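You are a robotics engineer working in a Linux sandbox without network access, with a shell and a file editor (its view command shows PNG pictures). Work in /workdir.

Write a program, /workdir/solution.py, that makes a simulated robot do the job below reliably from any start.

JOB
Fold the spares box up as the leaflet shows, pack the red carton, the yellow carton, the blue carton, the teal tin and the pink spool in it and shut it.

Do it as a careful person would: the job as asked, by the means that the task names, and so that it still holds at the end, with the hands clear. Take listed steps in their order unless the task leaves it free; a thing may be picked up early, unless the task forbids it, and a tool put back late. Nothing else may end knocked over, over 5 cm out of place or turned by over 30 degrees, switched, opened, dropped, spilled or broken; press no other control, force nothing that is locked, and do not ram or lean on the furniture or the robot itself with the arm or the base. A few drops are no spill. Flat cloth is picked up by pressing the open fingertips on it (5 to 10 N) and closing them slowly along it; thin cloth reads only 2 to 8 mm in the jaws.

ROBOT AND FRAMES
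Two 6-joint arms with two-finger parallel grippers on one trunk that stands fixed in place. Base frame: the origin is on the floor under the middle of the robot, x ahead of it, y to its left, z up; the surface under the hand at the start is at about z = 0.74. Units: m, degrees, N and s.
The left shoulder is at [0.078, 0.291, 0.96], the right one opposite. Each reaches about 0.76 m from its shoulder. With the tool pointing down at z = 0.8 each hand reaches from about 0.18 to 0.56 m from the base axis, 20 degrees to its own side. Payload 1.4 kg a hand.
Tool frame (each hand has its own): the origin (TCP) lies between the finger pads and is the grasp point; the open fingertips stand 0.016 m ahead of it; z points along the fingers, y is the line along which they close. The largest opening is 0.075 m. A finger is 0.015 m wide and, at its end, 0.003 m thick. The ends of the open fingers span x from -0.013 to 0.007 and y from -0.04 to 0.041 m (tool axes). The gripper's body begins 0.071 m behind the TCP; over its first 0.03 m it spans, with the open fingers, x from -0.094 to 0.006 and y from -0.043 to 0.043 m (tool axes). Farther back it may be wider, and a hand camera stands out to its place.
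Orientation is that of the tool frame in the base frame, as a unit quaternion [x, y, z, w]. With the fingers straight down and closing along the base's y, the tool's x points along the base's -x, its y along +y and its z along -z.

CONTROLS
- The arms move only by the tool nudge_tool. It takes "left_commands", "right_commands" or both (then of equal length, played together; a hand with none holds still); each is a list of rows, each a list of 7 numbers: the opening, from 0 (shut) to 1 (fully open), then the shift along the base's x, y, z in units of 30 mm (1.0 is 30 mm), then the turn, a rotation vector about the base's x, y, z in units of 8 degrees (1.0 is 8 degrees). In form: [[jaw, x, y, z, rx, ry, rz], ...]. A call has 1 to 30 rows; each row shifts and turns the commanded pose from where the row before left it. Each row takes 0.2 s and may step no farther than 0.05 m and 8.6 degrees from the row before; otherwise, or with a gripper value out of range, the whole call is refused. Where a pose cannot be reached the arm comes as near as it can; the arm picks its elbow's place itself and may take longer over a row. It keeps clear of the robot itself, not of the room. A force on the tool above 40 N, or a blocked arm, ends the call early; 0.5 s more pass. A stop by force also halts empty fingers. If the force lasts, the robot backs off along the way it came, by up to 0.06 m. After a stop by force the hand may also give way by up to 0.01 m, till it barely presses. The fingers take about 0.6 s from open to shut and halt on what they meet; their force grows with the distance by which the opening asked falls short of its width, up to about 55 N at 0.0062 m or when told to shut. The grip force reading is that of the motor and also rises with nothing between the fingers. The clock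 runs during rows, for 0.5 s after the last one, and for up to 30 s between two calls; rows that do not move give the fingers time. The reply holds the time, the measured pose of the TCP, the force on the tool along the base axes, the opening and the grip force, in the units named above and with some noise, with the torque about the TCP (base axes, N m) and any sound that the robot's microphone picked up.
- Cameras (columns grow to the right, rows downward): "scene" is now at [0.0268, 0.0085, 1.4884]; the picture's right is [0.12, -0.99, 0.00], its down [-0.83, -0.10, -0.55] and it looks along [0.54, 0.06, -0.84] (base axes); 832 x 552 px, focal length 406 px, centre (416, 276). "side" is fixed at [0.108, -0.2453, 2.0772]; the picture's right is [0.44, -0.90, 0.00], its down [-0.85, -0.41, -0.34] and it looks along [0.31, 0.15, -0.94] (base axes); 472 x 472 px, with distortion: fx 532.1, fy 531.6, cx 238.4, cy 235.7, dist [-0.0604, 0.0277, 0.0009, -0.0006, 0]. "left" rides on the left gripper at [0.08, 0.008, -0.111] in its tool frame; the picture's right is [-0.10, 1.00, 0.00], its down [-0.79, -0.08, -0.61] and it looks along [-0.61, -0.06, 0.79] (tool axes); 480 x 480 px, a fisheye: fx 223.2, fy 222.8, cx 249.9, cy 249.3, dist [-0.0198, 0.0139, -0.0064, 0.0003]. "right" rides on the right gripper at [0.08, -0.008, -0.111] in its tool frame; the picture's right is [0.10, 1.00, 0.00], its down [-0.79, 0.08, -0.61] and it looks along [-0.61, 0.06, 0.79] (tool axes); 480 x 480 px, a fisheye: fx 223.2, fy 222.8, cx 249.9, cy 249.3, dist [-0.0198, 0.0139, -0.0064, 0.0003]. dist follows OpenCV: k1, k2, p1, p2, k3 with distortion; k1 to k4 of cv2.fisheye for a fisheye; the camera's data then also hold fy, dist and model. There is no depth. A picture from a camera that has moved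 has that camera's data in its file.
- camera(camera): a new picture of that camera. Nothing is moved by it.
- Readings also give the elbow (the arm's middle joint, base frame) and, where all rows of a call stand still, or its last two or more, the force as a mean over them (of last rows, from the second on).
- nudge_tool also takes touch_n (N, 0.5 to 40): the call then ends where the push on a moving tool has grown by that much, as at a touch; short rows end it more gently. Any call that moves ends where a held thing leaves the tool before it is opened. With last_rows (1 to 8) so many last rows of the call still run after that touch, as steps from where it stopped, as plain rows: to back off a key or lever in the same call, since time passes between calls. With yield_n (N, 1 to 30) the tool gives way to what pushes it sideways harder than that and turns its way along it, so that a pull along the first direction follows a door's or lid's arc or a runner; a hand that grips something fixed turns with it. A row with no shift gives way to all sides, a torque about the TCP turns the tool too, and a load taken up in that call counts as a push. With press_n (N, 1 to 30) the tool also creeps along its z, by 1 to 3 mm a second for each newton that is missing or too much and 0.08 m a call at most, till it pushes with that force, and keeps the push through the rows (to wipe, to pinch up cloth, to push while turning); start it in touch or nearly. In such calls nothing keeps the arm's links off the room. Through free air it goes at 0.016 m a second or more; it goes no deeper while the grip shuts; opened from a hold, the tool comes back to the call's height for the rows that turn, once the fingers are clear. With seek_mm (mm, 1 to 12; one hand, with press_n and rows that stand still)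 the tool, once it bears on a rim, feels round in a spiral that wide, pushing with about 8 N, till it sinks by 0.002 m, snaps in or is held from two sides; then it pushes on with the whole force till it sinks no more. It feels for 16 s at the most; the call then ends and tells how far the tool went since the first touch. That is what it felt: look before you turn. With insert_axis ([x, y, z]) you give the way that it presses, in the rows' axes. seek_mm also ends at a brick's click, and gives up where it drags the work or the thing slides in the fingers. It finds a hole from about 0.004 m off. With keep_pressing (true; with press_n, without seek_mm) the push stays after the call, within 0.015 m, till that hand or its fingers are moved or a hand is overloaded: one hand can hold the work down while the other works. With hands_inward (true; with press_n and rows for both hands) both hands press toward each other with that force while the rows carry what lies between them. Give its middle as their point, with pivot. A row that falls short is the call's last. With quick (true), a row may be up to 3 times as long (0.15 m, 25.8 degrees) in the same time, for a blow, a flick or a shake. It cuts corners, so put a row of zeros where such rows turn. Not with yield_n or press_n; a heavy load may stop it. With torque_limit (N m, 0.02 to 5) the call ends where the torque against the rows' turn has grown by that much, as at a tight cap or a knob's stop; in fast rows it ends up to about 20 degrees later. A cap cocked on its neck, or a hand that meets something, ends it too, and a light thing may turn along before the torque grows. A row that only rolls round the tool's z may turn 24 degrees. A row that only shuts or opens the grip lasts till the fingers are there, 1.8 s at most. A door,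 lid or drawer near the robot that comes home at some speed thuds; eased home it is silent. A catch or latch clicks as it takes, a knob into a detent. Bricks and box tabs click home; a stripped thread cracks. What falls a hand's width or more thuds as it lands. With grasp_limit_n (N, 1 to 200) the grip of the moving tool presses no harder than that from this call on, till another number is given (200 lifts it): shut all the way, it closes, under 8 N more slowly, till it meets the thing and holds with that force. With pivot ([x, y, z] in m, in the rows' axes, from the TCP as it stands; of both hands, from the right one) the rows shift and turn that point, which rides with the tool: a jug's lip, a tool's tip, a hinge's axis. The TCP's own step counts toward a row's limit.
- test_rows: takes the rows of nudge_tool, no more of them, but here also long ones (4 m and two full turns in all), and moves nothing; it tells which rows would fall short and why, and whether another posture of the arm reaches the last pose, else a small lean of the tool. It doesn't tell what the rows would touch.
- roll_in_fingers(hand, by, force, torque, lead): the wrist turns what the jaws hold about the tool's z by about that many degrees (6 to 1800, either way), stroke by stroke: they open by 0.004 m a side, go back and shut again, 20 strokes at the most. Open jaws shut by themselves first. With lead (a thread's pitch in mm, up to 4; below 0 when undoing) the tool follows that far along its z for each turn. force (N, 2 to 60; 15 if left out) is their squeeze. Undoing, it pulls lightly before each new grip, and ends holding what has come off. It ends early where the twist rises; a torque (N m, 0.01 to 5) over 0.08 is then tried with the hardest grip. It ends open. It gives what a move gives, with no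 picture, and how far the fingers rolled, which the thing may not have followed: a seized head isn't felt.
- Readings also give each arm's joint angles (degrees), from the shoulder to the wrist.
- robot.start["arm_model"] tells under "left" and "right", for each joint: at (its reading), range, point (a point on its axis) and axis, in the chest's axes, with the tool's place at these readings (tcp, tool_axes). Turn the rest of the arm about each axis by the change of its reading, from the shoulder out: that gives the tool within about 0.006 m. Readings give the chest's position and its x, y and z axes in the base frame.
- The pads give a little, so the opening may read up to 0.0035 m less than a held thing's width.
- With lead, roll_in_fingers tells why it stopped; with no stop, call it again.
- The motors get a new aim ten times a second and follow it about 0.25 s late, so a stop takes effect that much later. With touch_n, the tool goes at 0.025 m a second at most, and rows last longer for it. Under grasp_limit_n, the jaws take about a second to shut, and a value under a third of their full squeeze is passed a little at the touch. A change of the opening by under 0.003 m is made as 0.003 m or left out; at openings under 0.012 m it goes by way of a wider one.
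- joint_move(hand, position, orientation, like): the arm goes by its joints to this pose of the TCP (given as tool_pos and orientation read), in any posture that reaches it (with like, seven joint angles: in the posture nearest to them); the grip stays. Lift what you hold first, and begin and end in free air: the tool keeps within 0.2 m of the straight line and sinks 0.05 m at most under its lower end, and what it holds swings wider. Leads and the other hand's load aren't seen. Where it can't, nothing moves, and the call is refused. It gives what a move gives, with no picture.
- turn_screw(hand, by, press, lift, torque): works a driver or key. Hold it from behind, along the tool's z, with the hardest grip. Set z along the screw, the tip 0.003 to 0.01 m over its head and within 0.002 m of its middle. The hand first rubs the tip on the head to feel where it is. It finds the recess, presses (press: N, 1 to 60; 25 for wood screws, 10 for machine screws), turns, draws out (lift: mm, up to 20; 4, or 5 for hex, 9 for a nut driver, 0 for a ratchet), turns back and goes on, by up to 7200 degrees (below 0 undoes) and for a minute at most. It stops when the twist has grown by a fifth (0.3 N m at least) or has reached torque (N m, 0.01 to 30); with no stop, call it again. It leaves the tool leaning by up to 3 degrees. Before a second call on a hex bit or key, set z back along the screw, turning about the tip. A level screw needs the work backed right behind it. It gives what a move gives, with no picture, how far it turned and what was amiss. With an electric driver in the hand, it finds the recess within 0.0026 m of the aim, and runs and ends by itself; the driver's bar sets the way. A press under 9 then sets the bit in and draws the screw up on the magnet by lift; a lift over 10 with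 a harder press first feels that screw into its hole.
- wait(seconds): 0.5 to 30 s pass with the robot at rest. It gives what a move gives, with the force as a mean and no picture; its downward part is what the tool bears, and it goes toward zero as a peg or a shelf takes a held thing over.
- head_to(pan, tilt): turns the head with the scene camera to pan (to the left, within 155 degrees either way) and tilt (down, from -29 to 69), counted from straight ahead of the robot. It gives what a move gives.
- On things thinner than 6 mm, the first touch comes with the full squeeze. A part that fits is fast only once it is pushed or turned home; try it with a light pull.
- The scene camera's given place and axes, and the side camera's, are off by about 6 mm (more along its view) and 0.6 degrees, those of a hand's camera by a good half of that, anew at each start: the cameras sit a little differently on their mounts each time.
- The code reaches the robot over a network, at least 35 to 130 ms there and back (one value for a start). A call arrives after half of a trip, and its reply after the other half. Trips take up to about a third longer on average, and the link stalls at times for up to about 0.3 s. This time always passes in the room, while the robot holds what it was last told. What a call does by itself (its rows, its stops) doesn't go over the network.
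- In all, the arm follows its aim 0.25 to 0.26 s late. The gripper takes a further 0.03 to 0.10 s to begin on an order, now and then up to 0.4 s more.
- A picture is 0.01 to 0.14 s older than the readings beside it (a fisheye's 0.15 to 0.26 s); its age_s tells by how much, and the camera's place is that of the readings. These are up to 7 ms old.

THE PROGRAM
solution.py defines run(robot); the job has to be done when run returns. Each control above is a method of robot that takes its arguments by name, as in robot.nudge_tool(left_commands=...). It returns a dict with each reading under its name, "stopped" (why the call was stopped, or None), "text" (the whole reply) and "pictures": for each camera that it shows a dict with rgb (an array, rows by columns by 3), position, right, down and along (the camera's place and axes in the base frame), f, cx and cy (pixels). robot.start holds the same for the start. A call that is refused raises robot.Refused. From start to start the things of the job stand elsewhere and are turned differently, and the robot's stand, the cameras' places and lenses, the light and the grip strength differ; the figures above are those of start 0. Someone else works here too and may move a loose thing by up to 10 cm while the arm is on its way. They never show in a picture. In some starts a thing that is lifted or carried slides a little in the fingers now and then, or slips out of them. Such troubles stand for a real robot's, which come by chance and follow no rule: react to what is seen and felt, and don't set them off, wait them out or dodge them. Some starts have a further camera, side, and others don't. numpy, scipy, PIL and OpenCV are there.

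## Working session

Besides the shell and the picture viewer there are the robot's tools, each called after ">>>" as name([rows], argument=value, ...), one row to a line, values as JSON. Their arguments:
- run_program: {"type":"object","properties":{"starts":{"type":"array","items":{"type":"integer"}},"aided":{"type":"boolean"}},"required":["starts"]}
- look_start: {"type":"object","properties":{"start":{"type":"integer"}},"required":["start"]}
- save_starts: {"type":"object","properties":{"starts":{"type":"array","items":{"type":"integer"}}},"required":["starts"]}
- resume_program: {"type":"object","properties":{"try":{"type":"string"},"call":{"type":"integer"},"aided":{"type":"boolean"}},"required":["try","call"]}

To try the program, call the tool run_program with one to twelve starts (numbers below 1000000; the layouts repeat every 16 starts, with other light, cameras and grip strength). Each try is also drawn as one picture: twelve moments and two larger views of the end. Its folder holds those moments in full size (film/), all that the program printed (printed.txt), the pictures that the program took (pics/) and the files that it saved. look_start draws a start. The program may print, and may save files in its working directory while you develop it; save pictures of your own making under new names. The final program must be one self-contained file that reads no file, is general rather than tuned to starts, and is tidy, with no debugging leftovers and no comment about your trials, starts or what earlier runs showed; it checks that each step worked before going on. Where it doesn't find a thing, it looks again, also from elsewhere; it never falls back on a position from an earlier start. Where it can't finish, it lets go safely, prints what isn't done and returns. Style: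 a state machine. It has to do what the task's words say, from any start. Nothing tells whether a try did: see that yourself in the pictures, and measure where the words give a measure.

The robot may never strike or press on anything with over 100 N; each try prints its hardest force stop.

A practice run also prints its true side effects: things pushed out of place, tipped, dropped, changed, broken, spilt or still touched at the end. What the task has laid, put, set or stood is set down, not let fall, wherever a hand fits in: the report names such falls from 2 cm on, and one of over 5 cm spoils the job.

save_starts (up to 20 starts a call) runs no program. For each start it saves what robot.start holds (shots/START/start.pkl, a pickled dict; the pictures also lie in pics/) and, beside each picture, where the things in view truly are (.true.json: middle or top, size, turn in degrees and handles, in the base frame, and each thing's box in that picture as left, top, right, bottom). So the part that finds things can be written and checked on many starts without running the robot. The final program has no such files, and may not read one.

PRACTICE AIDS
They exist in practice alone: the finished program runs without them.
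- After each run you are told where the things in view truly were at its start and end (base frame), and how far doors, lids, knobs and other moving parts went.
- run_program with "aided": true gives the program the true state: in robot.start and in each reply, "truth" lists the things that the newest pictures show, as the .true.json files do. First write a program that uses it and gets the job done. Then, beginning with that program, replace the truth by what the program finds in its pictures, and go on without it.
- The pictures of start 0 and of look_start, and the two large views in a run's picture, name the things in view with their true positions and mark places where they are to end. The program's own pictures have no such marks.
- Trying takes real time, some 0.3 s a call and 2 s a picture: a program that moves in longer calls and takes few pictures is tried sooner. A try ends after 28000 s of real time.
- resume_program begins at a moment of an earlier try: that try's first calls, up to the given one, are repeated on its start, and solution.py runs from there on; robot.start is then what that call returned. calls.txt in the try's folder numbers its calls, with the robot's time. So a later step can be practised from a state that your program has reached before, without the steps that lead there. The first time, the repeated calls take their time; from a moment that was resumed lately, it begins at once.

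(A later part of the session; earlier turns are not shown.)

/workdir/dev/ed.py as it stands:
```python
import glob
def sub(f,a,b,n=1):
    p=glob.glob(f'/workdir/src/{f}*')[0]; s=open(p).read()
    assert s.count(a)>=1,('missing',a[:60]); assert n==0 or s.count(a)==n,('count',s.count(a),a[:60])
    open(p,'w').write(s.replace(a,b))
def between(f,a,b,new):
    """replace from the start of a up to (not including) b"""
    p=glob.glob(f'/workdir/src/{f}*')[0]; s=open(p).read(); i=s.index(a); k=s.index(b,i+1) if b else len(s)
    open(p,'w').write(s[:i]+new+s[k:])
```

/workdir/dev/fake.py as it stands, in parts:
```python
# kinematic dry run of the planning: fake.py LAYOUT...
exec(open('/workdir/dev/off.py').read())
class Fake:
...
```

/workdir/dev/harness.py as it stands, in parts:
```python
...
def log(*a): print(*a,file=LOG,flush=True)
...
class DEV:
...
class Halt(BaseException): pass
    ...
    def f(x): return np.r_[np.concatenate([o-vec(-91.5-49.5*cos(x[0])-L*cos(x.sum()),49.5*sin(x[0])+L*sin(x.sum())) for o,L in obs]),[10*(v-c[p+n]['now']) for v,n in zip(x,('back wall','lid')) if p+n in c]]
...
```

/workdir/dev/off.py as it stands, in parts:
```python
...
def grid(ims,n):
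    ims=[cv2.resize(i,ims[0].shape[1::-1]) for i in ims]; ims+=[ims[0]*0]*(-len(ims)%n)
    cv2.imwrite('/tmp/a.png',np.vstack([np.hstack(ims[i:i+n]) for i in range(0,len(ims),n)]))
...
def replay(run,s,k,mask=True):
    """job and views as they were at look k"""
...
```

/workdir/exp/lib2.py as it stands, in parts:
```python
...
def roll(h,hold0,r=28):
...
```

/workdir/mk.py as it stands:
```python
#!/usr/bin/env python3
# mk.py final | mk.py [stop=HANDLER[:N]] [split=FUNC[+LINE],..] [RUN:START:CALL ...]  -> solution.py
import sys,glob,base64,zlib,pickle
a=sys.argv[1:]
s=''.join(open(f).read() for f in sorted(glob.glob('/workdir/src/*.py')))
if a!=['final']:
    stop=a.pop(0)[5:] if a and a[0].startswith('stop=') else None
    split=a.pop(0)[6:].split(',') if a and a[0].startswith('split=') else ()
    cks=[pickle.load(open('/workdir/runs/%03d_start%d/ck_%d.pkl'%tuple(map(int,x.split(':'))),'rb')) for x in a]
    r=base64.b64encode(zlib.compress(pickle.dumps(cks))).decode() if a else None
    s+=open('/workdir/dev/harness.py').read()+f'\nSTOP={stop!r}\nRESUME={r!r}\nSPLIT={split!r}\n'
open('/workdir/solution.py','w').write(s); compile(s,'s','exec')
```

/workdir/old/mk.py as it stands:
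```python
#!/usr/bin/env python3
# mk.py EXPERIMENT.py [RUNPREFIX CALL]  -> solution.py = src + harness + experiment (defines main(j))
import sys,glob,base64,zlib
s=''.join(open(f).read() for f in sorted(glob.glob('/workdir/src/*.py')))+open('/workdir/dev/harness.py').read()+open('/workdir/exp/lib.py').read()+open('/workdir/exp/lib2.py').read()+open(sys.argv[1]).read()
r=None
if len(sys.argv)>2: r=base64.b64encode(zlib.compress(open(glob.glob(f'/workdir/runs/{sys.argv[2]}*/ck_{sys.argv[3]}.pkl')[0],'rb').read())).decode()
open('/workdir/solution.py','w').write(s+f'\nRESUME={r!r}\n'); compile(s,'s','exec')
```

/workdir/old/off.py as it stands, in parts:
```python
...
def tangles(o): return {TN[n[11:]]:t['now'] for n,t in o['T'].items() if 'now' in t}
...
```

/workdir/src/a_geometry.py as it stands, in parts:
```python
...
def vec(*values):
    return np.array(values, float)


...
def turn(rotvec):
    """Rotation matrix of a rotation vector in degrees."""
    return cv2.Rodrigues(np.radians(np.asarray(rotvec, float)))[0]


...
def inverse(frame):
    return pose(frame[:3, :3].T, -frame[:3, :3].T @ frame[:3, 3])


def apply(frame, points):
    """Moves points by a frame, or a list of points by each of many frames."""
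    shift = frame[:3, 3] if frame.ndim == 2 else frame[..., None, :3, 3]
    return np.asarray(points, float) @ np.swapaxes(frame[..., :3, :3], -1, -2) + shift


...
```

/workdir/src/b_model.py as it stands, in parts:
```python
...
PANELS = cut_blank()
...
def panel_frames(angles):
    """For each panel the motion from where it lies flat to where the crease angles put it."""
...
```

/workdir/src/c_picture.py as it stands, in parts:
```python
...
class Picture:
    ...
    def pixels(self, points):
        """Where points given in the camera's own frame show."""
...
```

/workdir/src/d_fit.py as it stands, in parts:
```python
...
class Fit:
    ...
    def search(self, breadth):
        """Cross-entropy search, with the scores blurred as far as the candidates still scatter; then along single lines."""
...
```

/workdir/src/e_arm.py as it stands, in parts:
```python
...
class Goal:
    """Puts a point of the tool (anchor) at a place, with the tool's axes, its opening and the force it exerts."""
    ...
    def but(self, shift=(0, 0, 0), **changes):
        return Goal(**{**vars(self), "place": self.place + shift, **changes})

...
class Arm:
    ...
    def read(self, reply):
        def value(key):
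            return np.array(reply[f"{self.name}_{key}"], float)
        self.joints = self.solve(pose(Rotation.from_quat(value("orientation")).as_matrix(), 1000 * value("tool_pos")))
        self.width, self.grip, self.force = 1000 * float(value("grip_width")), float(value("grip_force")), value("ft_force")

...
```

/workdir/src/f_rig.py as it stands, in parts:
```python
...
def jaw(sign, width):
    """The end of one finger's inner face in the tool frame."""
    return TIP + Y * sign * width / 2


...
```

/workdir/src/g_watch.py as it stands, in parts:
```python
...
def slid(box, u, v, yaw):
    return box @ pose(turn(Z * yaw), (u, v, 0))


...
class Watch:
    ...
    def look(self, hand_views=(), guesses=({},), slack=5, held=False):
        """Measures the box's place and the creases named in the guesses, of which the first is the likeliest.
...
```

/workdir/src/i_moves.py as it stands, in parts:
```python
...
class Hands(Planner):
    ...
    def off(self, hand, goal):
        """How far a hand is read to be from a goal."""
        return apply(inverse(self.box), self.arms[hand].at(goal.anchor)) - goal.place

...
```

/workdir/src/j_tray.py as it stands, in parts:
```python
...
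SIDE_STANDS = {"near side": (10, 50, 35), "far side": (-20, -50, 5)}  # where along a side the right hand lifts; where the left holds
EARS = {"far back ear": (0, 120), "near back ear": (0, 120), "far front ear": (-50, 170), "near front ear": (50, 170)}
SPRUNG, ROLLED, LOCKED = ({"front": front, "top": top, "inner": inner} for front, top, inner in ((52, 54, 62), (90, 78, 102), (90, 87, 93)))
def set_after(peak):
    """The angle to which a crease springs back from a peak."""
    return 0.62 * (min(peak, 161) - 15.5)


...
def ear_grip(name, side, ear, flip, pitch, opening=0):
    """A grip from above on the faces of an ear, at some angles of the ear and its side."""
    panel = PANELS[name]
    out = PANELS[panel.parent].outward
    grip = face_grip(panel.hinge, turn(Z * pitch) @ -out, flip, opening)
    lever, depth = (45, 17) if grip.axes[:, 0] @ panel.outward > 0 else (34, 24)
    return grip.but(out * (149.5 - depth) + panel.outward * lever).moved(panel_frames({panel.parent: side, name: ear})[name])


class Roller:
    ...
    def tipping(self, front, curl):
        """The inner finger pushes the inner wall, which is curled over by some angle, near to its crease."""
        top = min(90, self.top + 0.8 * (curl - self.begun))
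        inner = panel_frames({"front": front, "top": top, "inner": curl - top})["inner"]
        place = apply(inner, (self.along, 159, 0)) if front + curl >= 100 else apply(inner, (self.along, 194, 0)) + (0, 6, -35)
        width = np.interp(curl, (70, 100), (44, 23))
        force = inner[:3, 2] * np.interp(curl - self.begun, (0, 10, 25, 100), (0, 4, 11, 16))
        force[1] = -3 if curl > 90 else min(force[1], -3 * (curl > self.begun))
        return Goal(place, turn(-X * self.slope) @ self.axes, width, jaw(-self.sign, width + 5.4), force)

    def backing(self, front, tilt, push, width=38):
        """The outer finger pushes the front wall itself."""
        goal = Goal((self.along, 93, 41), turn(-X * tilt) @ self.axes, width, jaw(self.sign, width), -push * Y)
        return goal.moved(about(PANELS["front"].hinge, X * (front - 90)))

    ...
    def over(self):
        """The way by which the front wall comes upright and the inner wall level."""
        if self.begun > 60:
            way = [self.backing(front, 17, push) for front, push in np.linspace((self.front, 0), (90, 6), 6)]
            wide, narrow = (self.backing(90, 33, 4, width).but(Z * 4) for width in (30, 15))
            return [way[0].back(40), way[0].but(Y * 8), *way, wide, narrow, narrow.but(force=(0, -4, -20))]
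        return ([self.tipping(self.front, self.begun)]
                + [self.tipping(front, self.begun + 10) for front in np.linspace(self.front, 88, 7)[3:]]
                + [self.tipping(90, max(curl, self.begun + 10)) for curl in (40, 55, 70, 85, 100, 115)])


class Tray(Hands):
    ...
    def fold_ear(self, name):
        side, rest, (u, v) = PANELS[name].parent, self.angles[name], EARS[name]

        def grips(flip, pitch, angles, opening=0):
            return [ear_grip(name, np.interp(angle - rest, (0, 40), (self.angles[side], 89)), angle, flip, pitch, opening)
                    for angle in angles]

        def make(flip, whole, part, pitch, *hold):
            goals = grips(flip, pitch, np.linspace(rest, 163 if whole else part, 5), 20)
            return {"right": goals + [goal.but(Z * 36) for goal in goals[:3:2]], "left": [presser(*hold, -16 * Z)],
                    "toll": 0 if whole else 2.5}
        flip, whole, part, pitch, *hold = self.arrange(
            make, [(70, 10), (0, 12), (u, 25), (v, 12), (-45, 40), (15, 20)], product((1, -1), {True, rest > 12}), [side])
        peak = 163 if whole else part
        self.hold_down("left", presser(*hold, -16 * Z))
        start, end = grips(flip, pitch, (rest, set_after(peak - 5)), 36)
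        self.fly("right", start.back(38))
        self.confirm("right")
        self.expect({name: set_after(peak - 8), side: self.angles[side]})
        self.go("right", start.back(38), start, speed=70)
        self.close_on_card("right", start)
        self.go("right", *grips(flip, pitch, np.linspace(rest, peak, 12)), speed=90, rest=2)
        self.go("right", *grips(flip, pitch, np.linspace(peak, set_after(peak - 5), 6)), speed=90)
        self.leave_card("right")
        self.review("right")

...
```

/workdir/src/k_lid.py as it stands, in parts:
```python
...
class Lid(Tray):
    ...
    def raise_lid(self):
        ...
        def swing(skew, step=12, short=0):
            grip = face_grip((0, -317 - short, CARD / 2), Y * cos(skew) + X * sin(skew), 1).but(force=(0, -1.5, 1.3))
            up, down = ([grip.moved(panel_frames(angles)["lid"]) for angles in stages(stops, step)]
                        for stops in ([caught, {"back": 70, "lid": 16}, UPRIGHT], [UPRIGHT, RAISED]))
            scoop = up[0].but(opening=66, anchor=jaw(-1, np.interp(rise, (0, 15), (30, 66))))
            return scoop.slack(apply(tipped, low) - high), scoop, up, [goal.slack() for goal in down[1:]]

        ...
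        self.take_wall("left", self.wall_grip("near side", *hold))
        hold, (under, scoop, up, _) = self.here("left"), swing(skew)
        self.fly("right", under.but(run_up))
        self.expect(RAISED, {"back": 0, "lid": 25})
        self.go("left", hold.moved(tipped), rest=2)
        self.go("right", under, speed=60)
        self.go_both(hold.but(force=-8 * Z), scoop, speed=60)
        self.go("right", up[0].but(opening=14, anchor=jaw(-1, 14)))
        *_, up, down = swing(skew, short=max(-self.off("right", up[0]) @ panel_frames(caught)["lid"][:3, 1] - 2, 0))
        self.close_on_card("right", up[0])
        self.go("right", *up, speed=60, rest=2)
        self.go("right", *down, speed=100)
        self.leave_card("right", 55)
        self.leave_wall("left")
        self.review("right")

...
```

```bash
cd /workdir && c(){ sed 's/FE[fn]=[0-9]* *//g;s/S[nf]=[0-9]* //g;s/BE[fn]=[0-9]* *//g'; }; ./sh1 83 14 inner_wall 1 32 7 | c; echo; ./sh1 84 14 inner_wall 1 14 13 | c; echo; ./sh1 85 13 lid 1 40 | tail -11 | c
```

```text
. L[5 185 35] off[0 0 0] F[-1 -1 0] w43.7 
. L[5 173 35] off[0 4 1] F[-2 3 2] w43.4 
. L[5 127 63] off[2 -23 8] F[-4 5 -1] w43.4 IW=20 WT=4 FW=76 
. L[5 112 66] off[1 -17 5] F[-4 6 1] w43.4 FW=81 
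. L[5 100 68] off[1 -13 3] F[-4 7 0] w43.4 FW=89 
380 rol20 L[5 90 69] off[1 -6 2] F[-1 5 2] w43.4 FW=90 
. L[5 83 67] off[0 -9 0] F[-3 10 8] w42.9 IW=30 WT=14 FW=93 
. L[5 79 64] off[0 -5 1] F[-1 7 9] w42.9 IW=32 
. L[5 76 61] off[-1 -3 2] F[1 3 12] w43.4 IW=34 WT=20 
. L[5 74 57] off[-1 -5 -3] F[2 1 12] w32.8 WT=52 FW=92 
. L[5 73 53] off[0 -4 0] F[0 3 15] w22.4 WT=57 FW=91 
386 rol21 L[5 74 48] off[0 -4 4] F[-1 4 16] w22.1 
387 rol22 L[5 70 38] off[-2 2 12] F[0 2 21] w22.4 WT=60
. L[5 65 28] off[0 6 24] F[-4 8 13] w27.3 IW=32 WT=62
389 rol23 L[5 59 14] off[0 11 37] F[-3 9 16] w32.8 IW=31 WT=63
390 sin4 L[5 63 7] off[8 6 44] F[0 3 17] w35.1 IW=32 WT=67
391 sin4 L[5 63 -13] off[7 6 62] F[-1 5 24] w34.8 IW=34 WT=68 
392 sin4 L[5 63 -13] off[7 6 61] F[-2 7 23] w35.1 WT=70 
! 393 ['stopped in row 5 (left hand): the held thing left the tool']
. L[5 72 8] off[8 -8 4] F[1 5 4] w27.8 IW=60 WT=97 FW=90 box=[409 -187 -1]
396 rol26 L[5 85 8] off[5 -8 5] F[1 3 4] w14.0 g13 IW=106 WT=69 FW=91 
! 397 ['stopped in row 3 (left hand): the held thing left the tool']
398 rol30 L[5 88 8]off[5 -7 4]F[3 -1 4] R[-8 -67 15]off[-5 -1 -3]F[1 0 -1] IW=109 FW=90 box=[410 -188 -1]
401 squ2 L[5 88 8] off[4 -9 2] F[-1 2 9] w9.6 g40 IW=110 WT=70 box=[410 -191 -1]
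402 squ3 L[5 88 8] off[-1 -8 -4] F[0 1 20] w9.6 g40 IW=108 WT=72 box=[410 -191 0]
403 squ6 L[5 88 4] off[-1 -8 -1] F[-1 0 22] w9.9 g22 IW=104 WT=76
! 404 ['heard: click, click']
404 squ6 L[5 88 4] off[-1 -8 -7] F[0 0 19] w10.1 g13 IW=101 WT=80
405 squ7 L[5 88 8] off[0 -2 0] F[2 -1 0] w31.2 IW=99 box=[409 -190 0]
# 409 look 2 244 0.96 d[2 -4 0] err[-5 0 0] FW 89(90) WT 78(80) IW 102(99)

. L[-3 153 51] off[0 0 0] F[0 1 1] w38.2 
. L[0 127 30] off[0 1 1] F[-2 0 1] w38.2 
. L[0 119 30] off[0 0 1] F[-1 0 1] w38.2 
. L[0 114 34] off[0 0 0] F[0 1 -1] w38.2 FW=57
425 rol20 L[0 109 37] off[0 -3 2] F[-3 2 -1] w38.2 g1 FW=69 
. L[0 104 39] off[0 -7 4] F[-1 2 0] w38.5 FW=83 
. L[0 99 40] off[0 -8 3] F[-4 6 0] w38.5 FW=90 
. L[0 93 41] off[0 -3 3] F[-1 8 0] w38.7 
. L[0 93 45] off[0 -2 0] F[3 3 -1] w30.7 box=[419 -116 -5]
. L[0 93 45] off[0 -3 0] F[4 3 0] w15.6 IW=84 WT=38
431 rol21 L[0 93 45] off[-4 2 -15] F[2 0 15] w16.4 g8 IW=100 WT=51 FW=88 
433 rol22 L[0 70 38] off[-12 4 -37] F[2 1 8] w23.4 IW=112 WT=52 FW=89 box=[419 -115 -5]
. L[0 65 28] off[-11 2 -24] F[4 -2 2] w27.3 IW=107 WT=49 FW=88
435 rol23 L[0 59 14] off[-9 2 -11] F[4 -2 2] w31.7 g6 IW=104 WT=45 

366 rai25 L[-102 49 31] off[-2 1 -4] F[1 0 -2] w2.2 g52 L=-1 box=[439 -224 -26] tilt11
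367 rai26 R[0 -316 68] off[4 -6 0] F[1 -3 1] w66.0 box=[442 -222 -25] tilt11
368 rai27 L[-102 43 22]off[-3 7 -7]F[-2 3 10] R[0 -266 142]off[6 -5 2]F[-1 0 -2] Fl=2 L=15 BW=25 box=[444 -219 -25]
369 rai28 R[0 -266 142] off[4 -2 4] F[0 -1 -1] w14.6 L=14 BW=26
370 clo1 R[0 -268 143] off[3 0 3] F[0 1 0] w2.2 g52 
372 rai31 R[0 -11 210] off[2 8 8] F[-2 -1 3] w2.2 g52 Fl=-2 L=36 BW=81 box=[445 -219 -25]
374 rai32 R[0 -267 145] off[4 -2 0] F[0 2 -1] w2.2 g53 Fl=2 L=14 BW=26 box=[444 -220 -25]
375 lea2 R[0 -267 145] off[0 0 -1] F[1 1 0] w24.2 Fl=1 BW=25
376 lea3 R[-22 -305 178] off[0 0 -1] F[-2 2 -1] w24.2 
377 lea1 L[-102 43 22] off[-3 0 -4] F[0 0 0] w36.0 L=13 BW=26 box=[441 -216 -24]
# 382 look 3 258 0.88 d[-2 12 1] err[1 2 0] BW 26(26) L 13(13)
```

```bash
cd /workdir && ./sh1 83 14 inner_wall 1 20 8 | sed 's/.* F\[/F[/;s/w[0-9.]* //' | tr '\n' '|'; echo; for r in 82:0 82:1 82:2 82:3 82:5 82:7 82:12 82:13 82:14 82:15 82:20 82:22 81:3 81:4 81:6 81:8; do python3 - $r <<'EOF'
import sys,re
r,s=sys.argv[1].split(':'); T={}; out=[]
for l in open(f'/workdir/runs/0{r}_start{s}/log.txt'):
    T.update(re.findall(r'(\w+)=(-?\d+)',l))
    if re.search(r'@ \d+ inner_wall|roll_over\+2[01] L',l): out.append(' '.join(T.get(k,'-') for k in('Sn','Sf','FEn','FEf','FW','WT','IW')))
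    if len(out)==3: break
print(r,s,' | '.join(out))
EOF
done
```

```text
F[-2 3 2] |F[-4 5 -1] Sn=85 IW=20 WT=4 FW=76 FEf=87 FEn=88|F[-4 6 1] FW=81 FEf=88|F[-4 7 0] FW=89 FEf=89 FEn=89|F[-1 5 2] FW=90 FEf=90 FEn=90|F[-3 10 8] Sn=84 IW=30 WT=14 FW=93 FEf=108 FEn=124|F[-1 7 9] IW=32 FEn=125|F[1 3 12] IW=34 WT=20 FEf=109 FEn=122|F[2 1 12] WT=52 FW=92 FEf=103 FEn=106|F[0 3 15] WT=57 FW=91 FEf=99 FEn=99|F[-1 4 16] |F[0 2 21] WT=60|F[-4 8 13] Sn=85 IW=32 WT=62|F[-3 9 16] IW=31 WT=63|F[0 3 17] Sn=86 IW=32 WT=67|F[-1 5 24] Sn=87 IW=34 WT=68 FEf=98|F[-2 7 23] WT=70 FEn=98|! 393 ['stopped in ro5 (left hand): the held thing left the tool']|F[1 5 4] Sn=90 IW=60 WT=97 FW=90 FEf=90 FEn=90 box=[409 -187 -1]|F[1 3 4] g13 IW=106 WT=69 FW=91 FEf=91 FEn=91|
82 0 88 86 85 86 38 1 14 | 89 86 90 90 90 6 22 | 89 86 92 94 91 80 36
82 1 87 85 84 84 35 1 16 | 87 85 90 90 90 7 25 | 87 85 95 95 91 70 43
82 2 88 86 85 84 37 1 14 | 88 86 90 90 90 8 24 | 88 86 93 94 91 79 36
82 3 87 86 84 83 37 1 14 | 86 86 90 90 90 7 24 | 86 86 95 95 91 68 39
82 5 86 81 82 76 38 1 14 | 89 81 90 91 91 8 23 | 89 81 90 95 90 73 34
82 7 86 86 84 84 37 1 14 | 86 86 90 90 90 5 20 | 88 86 95 95 91 75 36
82 12 87 88 83 89 36 1 14 | 86 89 90 90 90 6 22 | 89 89 92 92 90 82 34
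82 13 88 84 84 83 39 1 14 | 87 84 90 91 90 8 24 | 87 84 94 95 91 72 37
82 14 86 83 83 80 37 1 15 | 85 83 90 91 90 6 22 | 85 83 96 96 91 57 50
82 15 88 86 84 86 36 1 15 | 89 86 90 90 90 7 23 | 89 86 90 94 90 80 32
82 20 88 85 84 84 40 1 15 | 89 85 90 90 90 8 24 | 89 85 90 94 90 77 35
82 22 87 85 85 85 37 1 15 | 88 85 90 90 90 7 23 | 88 85 92 95 91 73 38
81 3 87 86 83 83 38 1 15 | 88 88 90 90 90 68 112 | 88 88 89 89 84 48 87
81 4 87 84 84 83 38 1 14 | 90 84 90 90 90 69 108 | 90 84 90 90 90 79 100
81 6 87 85 84 86 36 1 15 | 90 85 90 90 90 80 99 | 90 85 90 90 89 84 95
81 8 87 86 84 85 37 1 14 | 90 86 90 90 90 80 99 | 90 90 90 90 90 82 97
```

```bash
cd /workdir && for r in 82:14 82:5 82:13 82:12; do python3 - $r <<'EOF'
import sys,re
r,s=sys.argv[1].split(':'); out=[]; on=False
for l in open(f'/workdir/runs/0{r}_start{s}/log.txt'):
    if l.startswith('@'):
        w=l.split()
        if w[2]=='ears' and not on: on=True; out=out[-3:]
        if on: out.append('\n   @'+w[2][:3]+w[3][2:])
        if w[2]=='inner_wall': break
    m=re.findall(r'S([nf]=\d+)',l)
    if m: out.append(l.split()[1][:1]+l.split()[1].split('+')[-1]+':'+','.join(m).replace('=',''))
print(r,s,' '.join(out).replace('\n   ',''))
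EOF
done; grep -h "fold_ear+2[01]" runs/082_start{14,5,13}/log.txt | sed 's/^ *[0-9]* fold_ear//;s/ w[0-9.]* g[0-9]*//;s/box.*//' | head -26
```

```text
82 14 t4:n130 h19:n161 h20:n89 @ear366 c1:n90 l1:n89 f21:f90 l2:f88 @ear451 c1:n88 @ear506 c1:n90 l1:n89 c1:n86 f21:n88 f22:n89 @ear582 f21:f90 f22:f89 @ear648 c1:f90 f21:f91 f22:f88 l3:f87 @ear703 c1:n88 f22:n89 @ear762 @fro762 t4:n88,f86 t4:f85 t4:n87,f84 t4:n86,f83 @fro860 @inn860
82 5 t4:f135 h19:f161 h20:f89 @ear424 c1:n90 @ear506 c1:n91 f21:n88 f22:n89 @ear588 c1:n90 f21:f90 f22:f86 @ear677 c1:n88 f21:n87 f22:n88 @ear768 @fro768 t4:n87 t4:n86 l12:f81 @fro866 @inn866
82 13 t4:f132 h19:f151 h20:f86 @ear334 c1:f87 f21:f89 f22:f88 l2:f86 @ear391 c1:n90 c1:n93 f21:n88 f22:n89 @ear473 c1:n90 f21:f89 f22:f88 l2:f86 @ear562 f21:n88 f22:n89 @ear648 @fro648 t4:n88 t4:f85 l12:f84 @fro744 @inn744
82 12 t4:f130 h19:f161 h20:f88 @ear392 f21:f89 f22:f88 @ear450 c1:n92 f21:n89 f22:n90 @ear537 f21:f91 f22:f89 l3:f87 r5:f86 @ear627 c1:f90 l1:f89 c1:f88 f21:f90 f22:f88 @ear706 f21:n88 f22:n89 @ear772 @fro772 c1:n90 h15:n89 t4:n88 t4:n87 @fro910 @inn910
+21 R[89 -45 33] off[-4 0 -1] F[1 0 0] BEf=158 Sf=90
+21 R[-61 -107 33] off[0 -1 0] F[1 1 -2] BEn=66 BW=-1 FW=1 
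+21 R[-92 -56 26] off[1 0 0] F[1 2 0] BEn=160 Sn=88
+21 R[76 111 26] off[0 -1 -2] F[1 1 0] FEf=49 Sf=90
+21 R[89 45 33] off[-2 19 -1] F[0 6 -1] IW=2 WT=1 FW=-5 FEf=144 Sf=91 
+21 R[-92 56 26] off[-2 5 0] F[-1 1 -3] IW=2 WT=1 FW=-3 FEn=154 
+21 R[89 -45 33] off[-4 1 1] F[1 0 2] BEf=159
+21 R[-92 -56 26] off[1 2 1] F[1 -1 0] BEn=161 Sn=88
+21 R[89 45 33] off[-1 16 -2] F[1 5 4] BW=-3 FW=2 FEf=137 Sf=90 
+21 R[-92 56 26] off[-3 8 -1] F[0 2 0] Sn=87 FEn=150 FW=-3 WT=1 IW=2 
+21 R[89 -45 33] off[-3 -1 -2] F[0 0 1] BEf=158 Sf=89
+21 R[-92 -56 26] off[-2 -1 0] F[-1 0 0] BEn=162 Sn=88
+21 R[89 45 33] off[-9 4 -3] F[1 3 1] FW=-1 FEf=151 Sf=89 
+21 R[-92 56 26] off[1 2 -1] F[0 1 -1] Sn=88 WT=1 FW=-2 FEn=155 
```

```bash
cd /workdir && ./sh1 82 5 ears 3 30 | tail -12; ./sh1 82 14 ears 5 30 | tail -12; for d in runs/082_*; do grep -h "= fold_ear\|fold_ear+21 R\[-*[89][0-9] [45]" $d/log.txt | grep -B1 "+21 R\[[89]" | tail -2 | sed 's/.*side [0-9.\/]* //;s/^ *[0-9]* fold_ear+21//;s/ w[0-9.]* g[0-9]*//;s/box.*//;s/ at .*//;s/[BFI]W=[-0-9]* //g;s/WT=. //' | tr '\n' ' '; echo; done
```

```text
= fold_ear far side 2.0/0 [-1 1 70 -16 -51 170 -89 24] at [430 -316 36]  moved
266 look 30 170 0.94 d[0 0 0] err[-11 -6 -1] 
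267 hol3 L[-51 170 11] off[-1 1 0] F[1 1 0] w59.7 
268 hol4 L[-51 170 3] off[-2 4 0] F[-1 0 17] w59.7 
271 look 31 94 0.84 d[-1 1 0] err[-12 -6 -1] 
272 fol19 R[133 121 32] off[0 0 1] F[0 -1 1] w35.9 
273 clo1 R[133 121 32] off[-1 0 -2] F[0 0 0] w2.4 g37 FEf=-44
275 fol21 R[89 45 33] off[-1 16 -2] F[1 5 4] w3.8 g41 BW=-3 FW=2 FEf=137 Sf=90 box=[466 -299 46] tilt2
276 fol22 R[57 90 33] off[11 7 1] F[0 2 1] w2.4 g32 FEf=80 Sf=86 box=[466 -299 46]
277 lea2 R[57 90 33] off[1 1 0] F[0 0 1] w24.3 FEf=76
278 lea3 R[68 90 68] off[-3 2 -2] F[0 0 -1] w24.3 
# 284 look 32 243 0.92 d[27 -5 9] err[-10 -7 -1] FEf 87(76) Sf 85(86)
= fold_ear far side 0.9/1 [-1 1 68 -5 -55 177 -49 33] at [408 -187 -1]  
282 look 32 242 0.91 d[0 0 0] err[-5 0 -1] 
283 hol3 L[-55 177 11] off[0 0 0] F[0 0 0] w59.5 
284 hol4 L[-55 177 3] off[-5 2 -3] F[1 0 16] w59.3 
287 look 33 153 0.90 d[0 -1 0] err[-5 0 0] 
288 fol19 R[96 133 33] off[0 -1 1] F[-2 -1 0] w35.9 
289 clo1 R[96 133 33] off[1 -2 -3] F[-1 -1 0] w2.1 g38 FEf=7 Sf=90 box=[413 -188 -1]
291 fol21 R[89 45 33] off[-2 19 -1] F[0 6 -1] w3.4 g45 IW=2 WT=1 FW=-5 FEf=144 Sf=91 box=[427 -181 5] tilt1
292 fol22 R[57 90 33] off[6 5 -1] F[1 1 0] w2.1 g38 IW=1 FW=-2 FEf=86 Sf=88 box=[419 -186 3] tilt1
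293 lea2 R[57 90 33] off[2 0 2] F[0 1 0] w24.2 FEf=80 box=[419 -186 3]
294 lea3 R[61 90 69] off[-1 -1 1] F[-5 -1 -1] w24.2 Sf=87
# 299 look 34 278 0.93 d[7 2 3] err[-5 0 -1] FEf 89(80) Sf 87(87)
[-1 1 70 -1 -63 175 -43 36]  R[89 45 33] off[-2 2 1] F[-2 0 0] FEf=160 Sf=88  
[-1 1 70 -2 -38 177 -80 43]  R[89 45 33] off[-5 2 -4] F[3 1 0] FEf=154 Sf=89 
[-1 1 70 4 -48 171 -62 36]  R[89 45 33] off[-5 -1 -3] F[7 5 0] FEf=157 Sf=90  
[-1 1 70 -5 -49 176 -85 40]  R[89 45 33] off[-9 4 -3] F[1 3 1] FEf=151 Sf=89  
[-1 1 68 -5 -55 177 -49 33]  R[89 45 33] off[-2 19 -1] F[0 6 -1] FEf=144 Sf=91  
[-1 1 70 -4 -59 172 -42 35]  R[89 45 33] off[-7 4 -2] F[0 3 2] FEf=152 Sf=88  
[-1 1 70 -2 -67 169 -22 37]  R[89 45 33] off[-4 5 -4] F[0 3 -1] FEf=154  
[-1 1 70 -8 -79 163 -94 26]  R[89 45 33] off[-5 5 0] F[-1 3 1] FEf=152 Sf=90  
[-1 1 70 -3 -56 171 -59 36]  R[89 45 33] off[-5 1 0] F[-2 1 -1] FEf=158 Sf=89 
[-1 1 68 -2 -59 180 -45 36]  R[89 45 33] off[-4 10 1] F[0 4 1] FEf=150 Sf=90  
[-1 1 70 -16 -51 170 -89 24]  R[89 45 33] off[-1 16 -2] F[1 5 4] FEf=137 Sf=90  
[-1 1 70 -4 -58 167 -37 36]  R[89 45 33] off[-5 3 0] F[-1 2 0] FEf=154 Sf=89  
```

```bash
cd /workdir && cat > /tmp/v.py <<'EOF'
exec(open('/workdir/dev/off.py').read())
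ims=[]
for s,k in ((5,32),(14,34)):
    j,V,L=replay(82,s,k); j.look(V[1:],L['guesses'],L['slack']); f=DEV.fit; print([round(g['far front ear']) for g in L['guesses']],j.angles['far front ear'])
    for (p,c),cam in zip(V,f.cameras):
        S=3 if p.fisheye else 8
        im=cv2.resize(p.rgb,None,fx=S,fy=S,interpolation=cv2.INTER_CUBIC); v=inverse(cam)
        for a,col in ((j.angles['far front ear'],(0,255,0)),(tangles()['far front ear'],(255,0,0))):
            P=PANELS['far front ear']; fr=panel_frames({**j.angles,'far front ear':a})['far front ear']
            pts=np.vstack([apply(fr,np.linspace(a_,b_,8)) for a_,b_ in zip(P.outline,np.roll(P.outline,-1,0))])
            for q in ((p.pixels(apply(v,pts))+.5)*S-.5): cv2.circle(im,tuple(q.astype(int).tolist()),1,col,-1)
        c=(p.pixels(apply(v,vec(70,90,25)))*S).astype(int); im=np.pad(im,((300,300),(300,300),(0,0)))
        ims.append(np.ascontiguousarray(im[c[1]+100:c[1]+500,c[0]+100:c[0]+500,::-1]))
grid(ims,4)
EOF
python3 /tmp/v.py; grep -h "^# .*\] [FB]E[fn] " runs/08[12]_*/log.txt | sed 's/.*\] \([FB]E.\) \([-0-9]*\)(\([-0-9]*\)).*/\1 \2 \3/' | awk '$3>60{d=$2-$3; s[$1]=s[$1]" "d; t[$1]=t[$1]" "$3} END{for(k in s) print k,s[k],"\n   ",t[k]}'
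```

```text
# 284 look 0 243 0.92 d[27 -5 9] err[-10 -7 -1] FEf 87(76) Sf 85(86) 1s
[86, 65, 43, 21, -1, -22, -44] 87.01582940000428
# 299 look 1 278 0.93 d[7 2 3] err[-5 0 -1] FEf 89(80) Sf 87(87) 1s
[86, 67, 47, 27, 7] 88.87717440186829
FEf  0 0 7 -1 -3 -2 -1 -1 -1 -1 -2 1 -1 0 1 0 -1 9 0 8 -1 0 12 -1 11 6 
     84 84 82 81 87 84 83 83 82 86 85 85 86 84 79 88 83 80 78 86 84 84 85 83 76 84
BEn  4 -1 4 1 6 4 0 3 4 3 2 3 4 1 4 2 1 5 1 6 3 4 6 
     85 86 86 86 86 85 86 86 86 86 86 86 85 86 86 86 86 86 86 86 86 86 86
BEf  2 2 3 4 -2 2 3 4 3 4 2 3 1 2 3 6 4 5 2 3 2 7 6 
     85 84 84 85 86 85 85 85 85 83 80 85 86 85 85 85 85 86 85 85 82 85 84
FEn  -3 0 0 -1 4 0 0 -1 -1 -3 -1 0 0 -1 -1 4 -1 -2 0 0 4 -2 
     84 84 84 84 85 83 84 84 84 84 85 84 83 84 83 84 85 84 85 84 82 84
```

View /tmp/a.png

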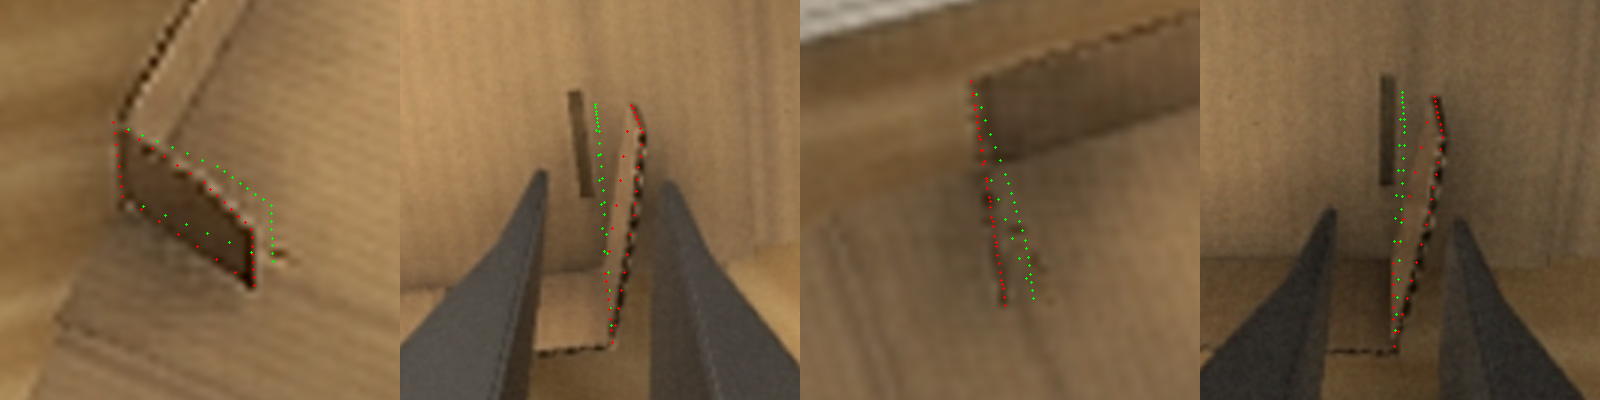

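```bash
cd /workdir && cat > /tmp/e6.py <<'EOF'
exec(open('/workdir/dev/ed.py').read())
sub('k_','''        *_, up, down = swing(skew, short=max(-self.off("right", up[0]) @ panel_frames(caught)["lid"][:3, 1] - 2, 0))
''','''        self.box = slid(self.box, 0, self.off("left", hold)[1], 0)
        *_, up, down = swing(skew, short=-self.off("right", up[0]) @ panel_frames(caught)["lid"][:3, 1])
''')
sub('j_','(45, 17) if','(47, 14) if')
sub('j_','[(70, 10), (0, 12), (u, 25)','[(70, 10), (2, 9), (u, 25)')
sub('j_','side: self.angles[side]})','side: self.angles[side]}, {name: set_after(peak - 24)})')
between('j_','        width = np.interp(curl, (70, 100), (44, 23))','    def backing','''        inward, down = (np.interp(curl - self.begun, (0, 10, 25, 70), values) for values in ((0, 4, 5, 1), (0, 1, 9, 15)))
        width = np.interp(curl, (55, 85), (44, 30))
        return Goal(place, turn(-X * self.slope) @ self.axes, width, jaw(-self.sign, width + 5.4), (0, -inward, -down))

''')
sub('j_','''(40, 55, 70, 85, 100, 115)])''','''(40, 55, 70, 85)]
                + [self.tipping(front, 110).but(force=(0, out, -22)) for front, out in ((90, 0), (86, 3), (90, -1))])''')
EOF
python3 /tmp/e6.py; ./mk.py stop=inner_wall:2,lid:2 split=roll_over 82:14:366 82:14:400 81:3:340 82:13:348
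```

```text
(no output)
```

>>> resume_program(try="082_start14", call=366, aided=true)

```text
start 14: the program ran to its end; ended at 942 s after 40 calls; force stops 0; side effects: none; picture: runs/086_start14/film.png
truly, at the start (base frame, m): spares box middle [0.348, -0.234, 0.741], turned 179.0 degrees; red carton middle [0.229, 0.063, 0.751], turned -99.0 degrees; spares box inside top [0.348, -0.235, 0.743], turned 179.0 degrees; yellow carton middle [0.339, 0.069, 0.751], turned -97.0 degrees; blue carton middle [0.427, 0.086, 0.751], turned -105.0 degrees; teal tin middle [0.272, 0.161, 0.751], turned -117.0 degrees; pink spool middle [0.36, 0.175, 0.748], turned -87.0 degrees; spares box right front ear middle [0.225, -0.113, 0.741], turned to -0.0 degrees (shut 90.0, open 0.0); spares box inner wall middle [0.353, -0.062, 0.741], turned to 0.0 degrees (shut 90.0, open 0.0); spares box wall top middle [0.352, -0.09, 0.741], turned to -0.0 degrees (shut 90.0, open 0.0); spares box front wall middle [0.351, -0.117, 0.741], turned to -0.0 degrees (shut 90.0, open 0.0); spares box right side middle [0.222, -0.23, 0.741], turned to 0.0 degrees (shut 90.0, open 0.0); spares box left front ear middle [0.477, -0.119, 0.741], turned to -0.0 degrees (shut 90.0, open 0.0); spares box right back ear middle [0.219, -0.346, 0.741], turned to 0.0 degrees (shut 90.0, open 0.0); spares box left side middle [0.474, -0.237, 0.741], turned to 0.0 degrees (shut 90.0, open 0.0); spares box back wall middle [0.345, -0.35, 0.741], turned to -0.0 degrees (shut 90.0, open 0.0)
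truly, at the end (base frame, m): spares box middle [0.414, -0.262, 0.742], turned 176.0 degrees; red carton middle [0.229, 0.063, 0.751], turned -99.0 degrees; spares box inside top [0.414, -0.264, 0.743], turned 176.0 degrees; yellow carton middle [0.339, 0.069, 0.751], turned -97.0 degrees; blue carton middle [0.427, 0.086, 0.751], turned -105.0 degrees; teal tin middle [0.272, 0.161, 0.751], turned -117.0 degrees; pink spool middle [0.36, 0.175, 0.748], turned -87.0 degrees; spares box right lid wing middle [0.282, -0.484, 0.742], turned to 0.0 degrees (shut 90.0, open 0.0); spares box lid flap middle [0.391, -0.595, 0.742], turned to 0.0 degrees (shut 90.0, open 0.0); spares box lid middle [0.398, -0.489, 0.741], turned to 0.0 degrees (shut 90.0, open 0.0); spares box right back ear middle [0.324, -0.347, 0.774], turned to 85.4 degrees (shut 90.0, open 0.0); spares box back wall middle [0.406, -0.378, 0.741], turned to -0.0 degrees (shut 90.0, open 0.0); spares box left lid wing middle [0.514, -0.501, 0.742], turned to 0.0 degrees (shut 90.0, open 0.0); spares box right side middle [0.305, -0.255, 0.765], turned to 70.6 degrees (shut 90.0, open 0.0); spares box left back ear middle [0.492, -0.359, 0.774], turned to 84.9 degrees (shut 90.0, open 0.0)
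truly, parts that move: spares box right front ear turns from 90 (shut) to 0 (open) degrees: -0 at the start, -0 to 151.9 on the way, 87.6 at the end; spares box inner wall turns from 90 (shut) to 0 (open) degrees: 0 at the start, 0 to 23 on the way, 16.3 at the end; spares box wall top turns from 90 (shut) to 0 (open) degrees: -0 at the start, -0 to 9.6 on the way, 1.5 at the end; spares box front wall turns from 90 (shut) to 0 (open) degrees: -0 at the start, -0 to 108.3 on the way, 61.8 at the end; spares box right side turns from 90 (shut) to 0 (open) degrees: 0 at the start, 0 to 86.2 on the way, 70.6 at the end; spares box left front ear turns from 90 (shut) to 0 (open) degrees: -0 at the start, -0 to 151.5 on the way, 86.5 at the end; spares box right back ear turns from 90 (shut) to 0 (open) degrees: 0 at the start, 0 to 85.6 on the way, 85.4 at the end; spares box left side turns from 90 (shut) to 0 (open) degrees: 0 at the start, 0 to 83.2 on the way, 70.1 at the end
```

```bash
cd /workdir && ./sh1 86 14 inner_wall 1 28 9
```

```text
. L[-2 127 63] off[0 -19 3] F[-2 3 0] w44.2 Sn=85 IW=19 WT=3 FW=75 FEf=86 FEn=87
. L[-2 112 66] off[0 -14 2] F[-1 3 1] w44.2 WT=4 FW=80 FEf=88 FEn=88
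. L[-2 100 68] off[0 -12 0] F[-2 4 -1] w44.2 FW=90 FEf=90 FEn=90
380 rol20 L[-2 90 69] off[0 -3 0] F[0 5 0] w43.9 
. L[-2 83 67] off[-3 6 -9] F[2 1 7] w43.7 IW=16 WT=3 FW=91 FEf=91 FEn=92
. L[-2 79 64] off[-4 11 -8] F[0 4 10] w43.9 
. L[-2 76 61] off[-22 31 -43] F[1 2 3] w36.4 IW=23 WT=6 FW=90 FEn=90
. L[-2 74 57] off[-32 48 -55] F[0 4 2] w28.9 IW=19 WT=4 FEf=90
. L[-2 73 50] off[-34 52 -52] F[1 -2 12] w29.1 IW=18 WT=3
. L[-2 77 51] off[-33 52 -53] F[2 -4 10] w29.4 
387 rol21 L[-2 73 50] off[-34 50 -52] F[4 -2 11] w28.9 WT=4
388 rol22 L[-2 70 38] off[-34 54 -39] F[-2 6 11] w21.3 IW=21 WT=6 FW=91 FEf=91 FEn=91
. L[-2 65 28] off[-32 57 -27] F[-5 14 4] w27.8 Sn=84 IW=20 WT=8 FW=93 FEf=108 FEn=124
390 rol23 L[-2 59 14] off[-32 60 -14] F[-3 11 9] w32.8 Sn=83 IW=21 WT=10 FW=94 FEf=121 FEn=138
391 sin4 L[-2 63 7] off[-20 47 -5] F[-1 9 5] w33.0 Sn=68 IW=18 WT=8 FW=106 FEf=152 FEn=152
. L[-2 72 8] off[-21 37 -5] F[0 5 5] w27.0 Sn=65 IW=17 WT=5 FW=108 FEf=148 FEn=149
393 rol26 L[-2 85 8] off[-18 20 -5] F[0 3 2] w12.5 Sn=63 WT=4 FEf=147 FEn=147
394 rol30 L[-2 88 8]off[-10 14 -6]F[-1 0 3] R[-22 -54 15]off[2 0 1]F[3 -2 -2] Sn=66 IW=18 WT=3 FW=96 FEf=103 FEn=104 box=[412 -208 0]
397 squ2 L[-2 88 8] off[-10 11 -8] F[-1 2 7] w0.0 g40 BEn=85 Sn=71 IW=18 WT=2 FW=76 FEf=87 Sf=70 FEn=88 box=[411 -245 -2]
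398 squ3 L[-2 88 8] off[-13 11 -13] F[1 -3 20] w0.0 g40 FW=74 box=[411 -249 -3]
399 squ6 L[-2 88 4] off[-13 11 -9] F[1 -1 22] w0.0 g40 FW=73
400 squ6 L[-2 88 4] off[-13 11 -9] F[1 -2 20] w0.0 g40 
401 squ6 L[-2 88 4] off[-13 11 -9] F[0 -2 20] w0.0 g40 
402 squ7 L[-2 88 8] off[3 3 1] F[1 -2 -1] w29.6 IW=16 FW=66 FEf=86 box=[415 -262 -4]
# 406 look 2 191 0.84 d[9 -76 -4] err[-3 -1 -1] FW 57(62) WT 15(2) IW 12(16)
```

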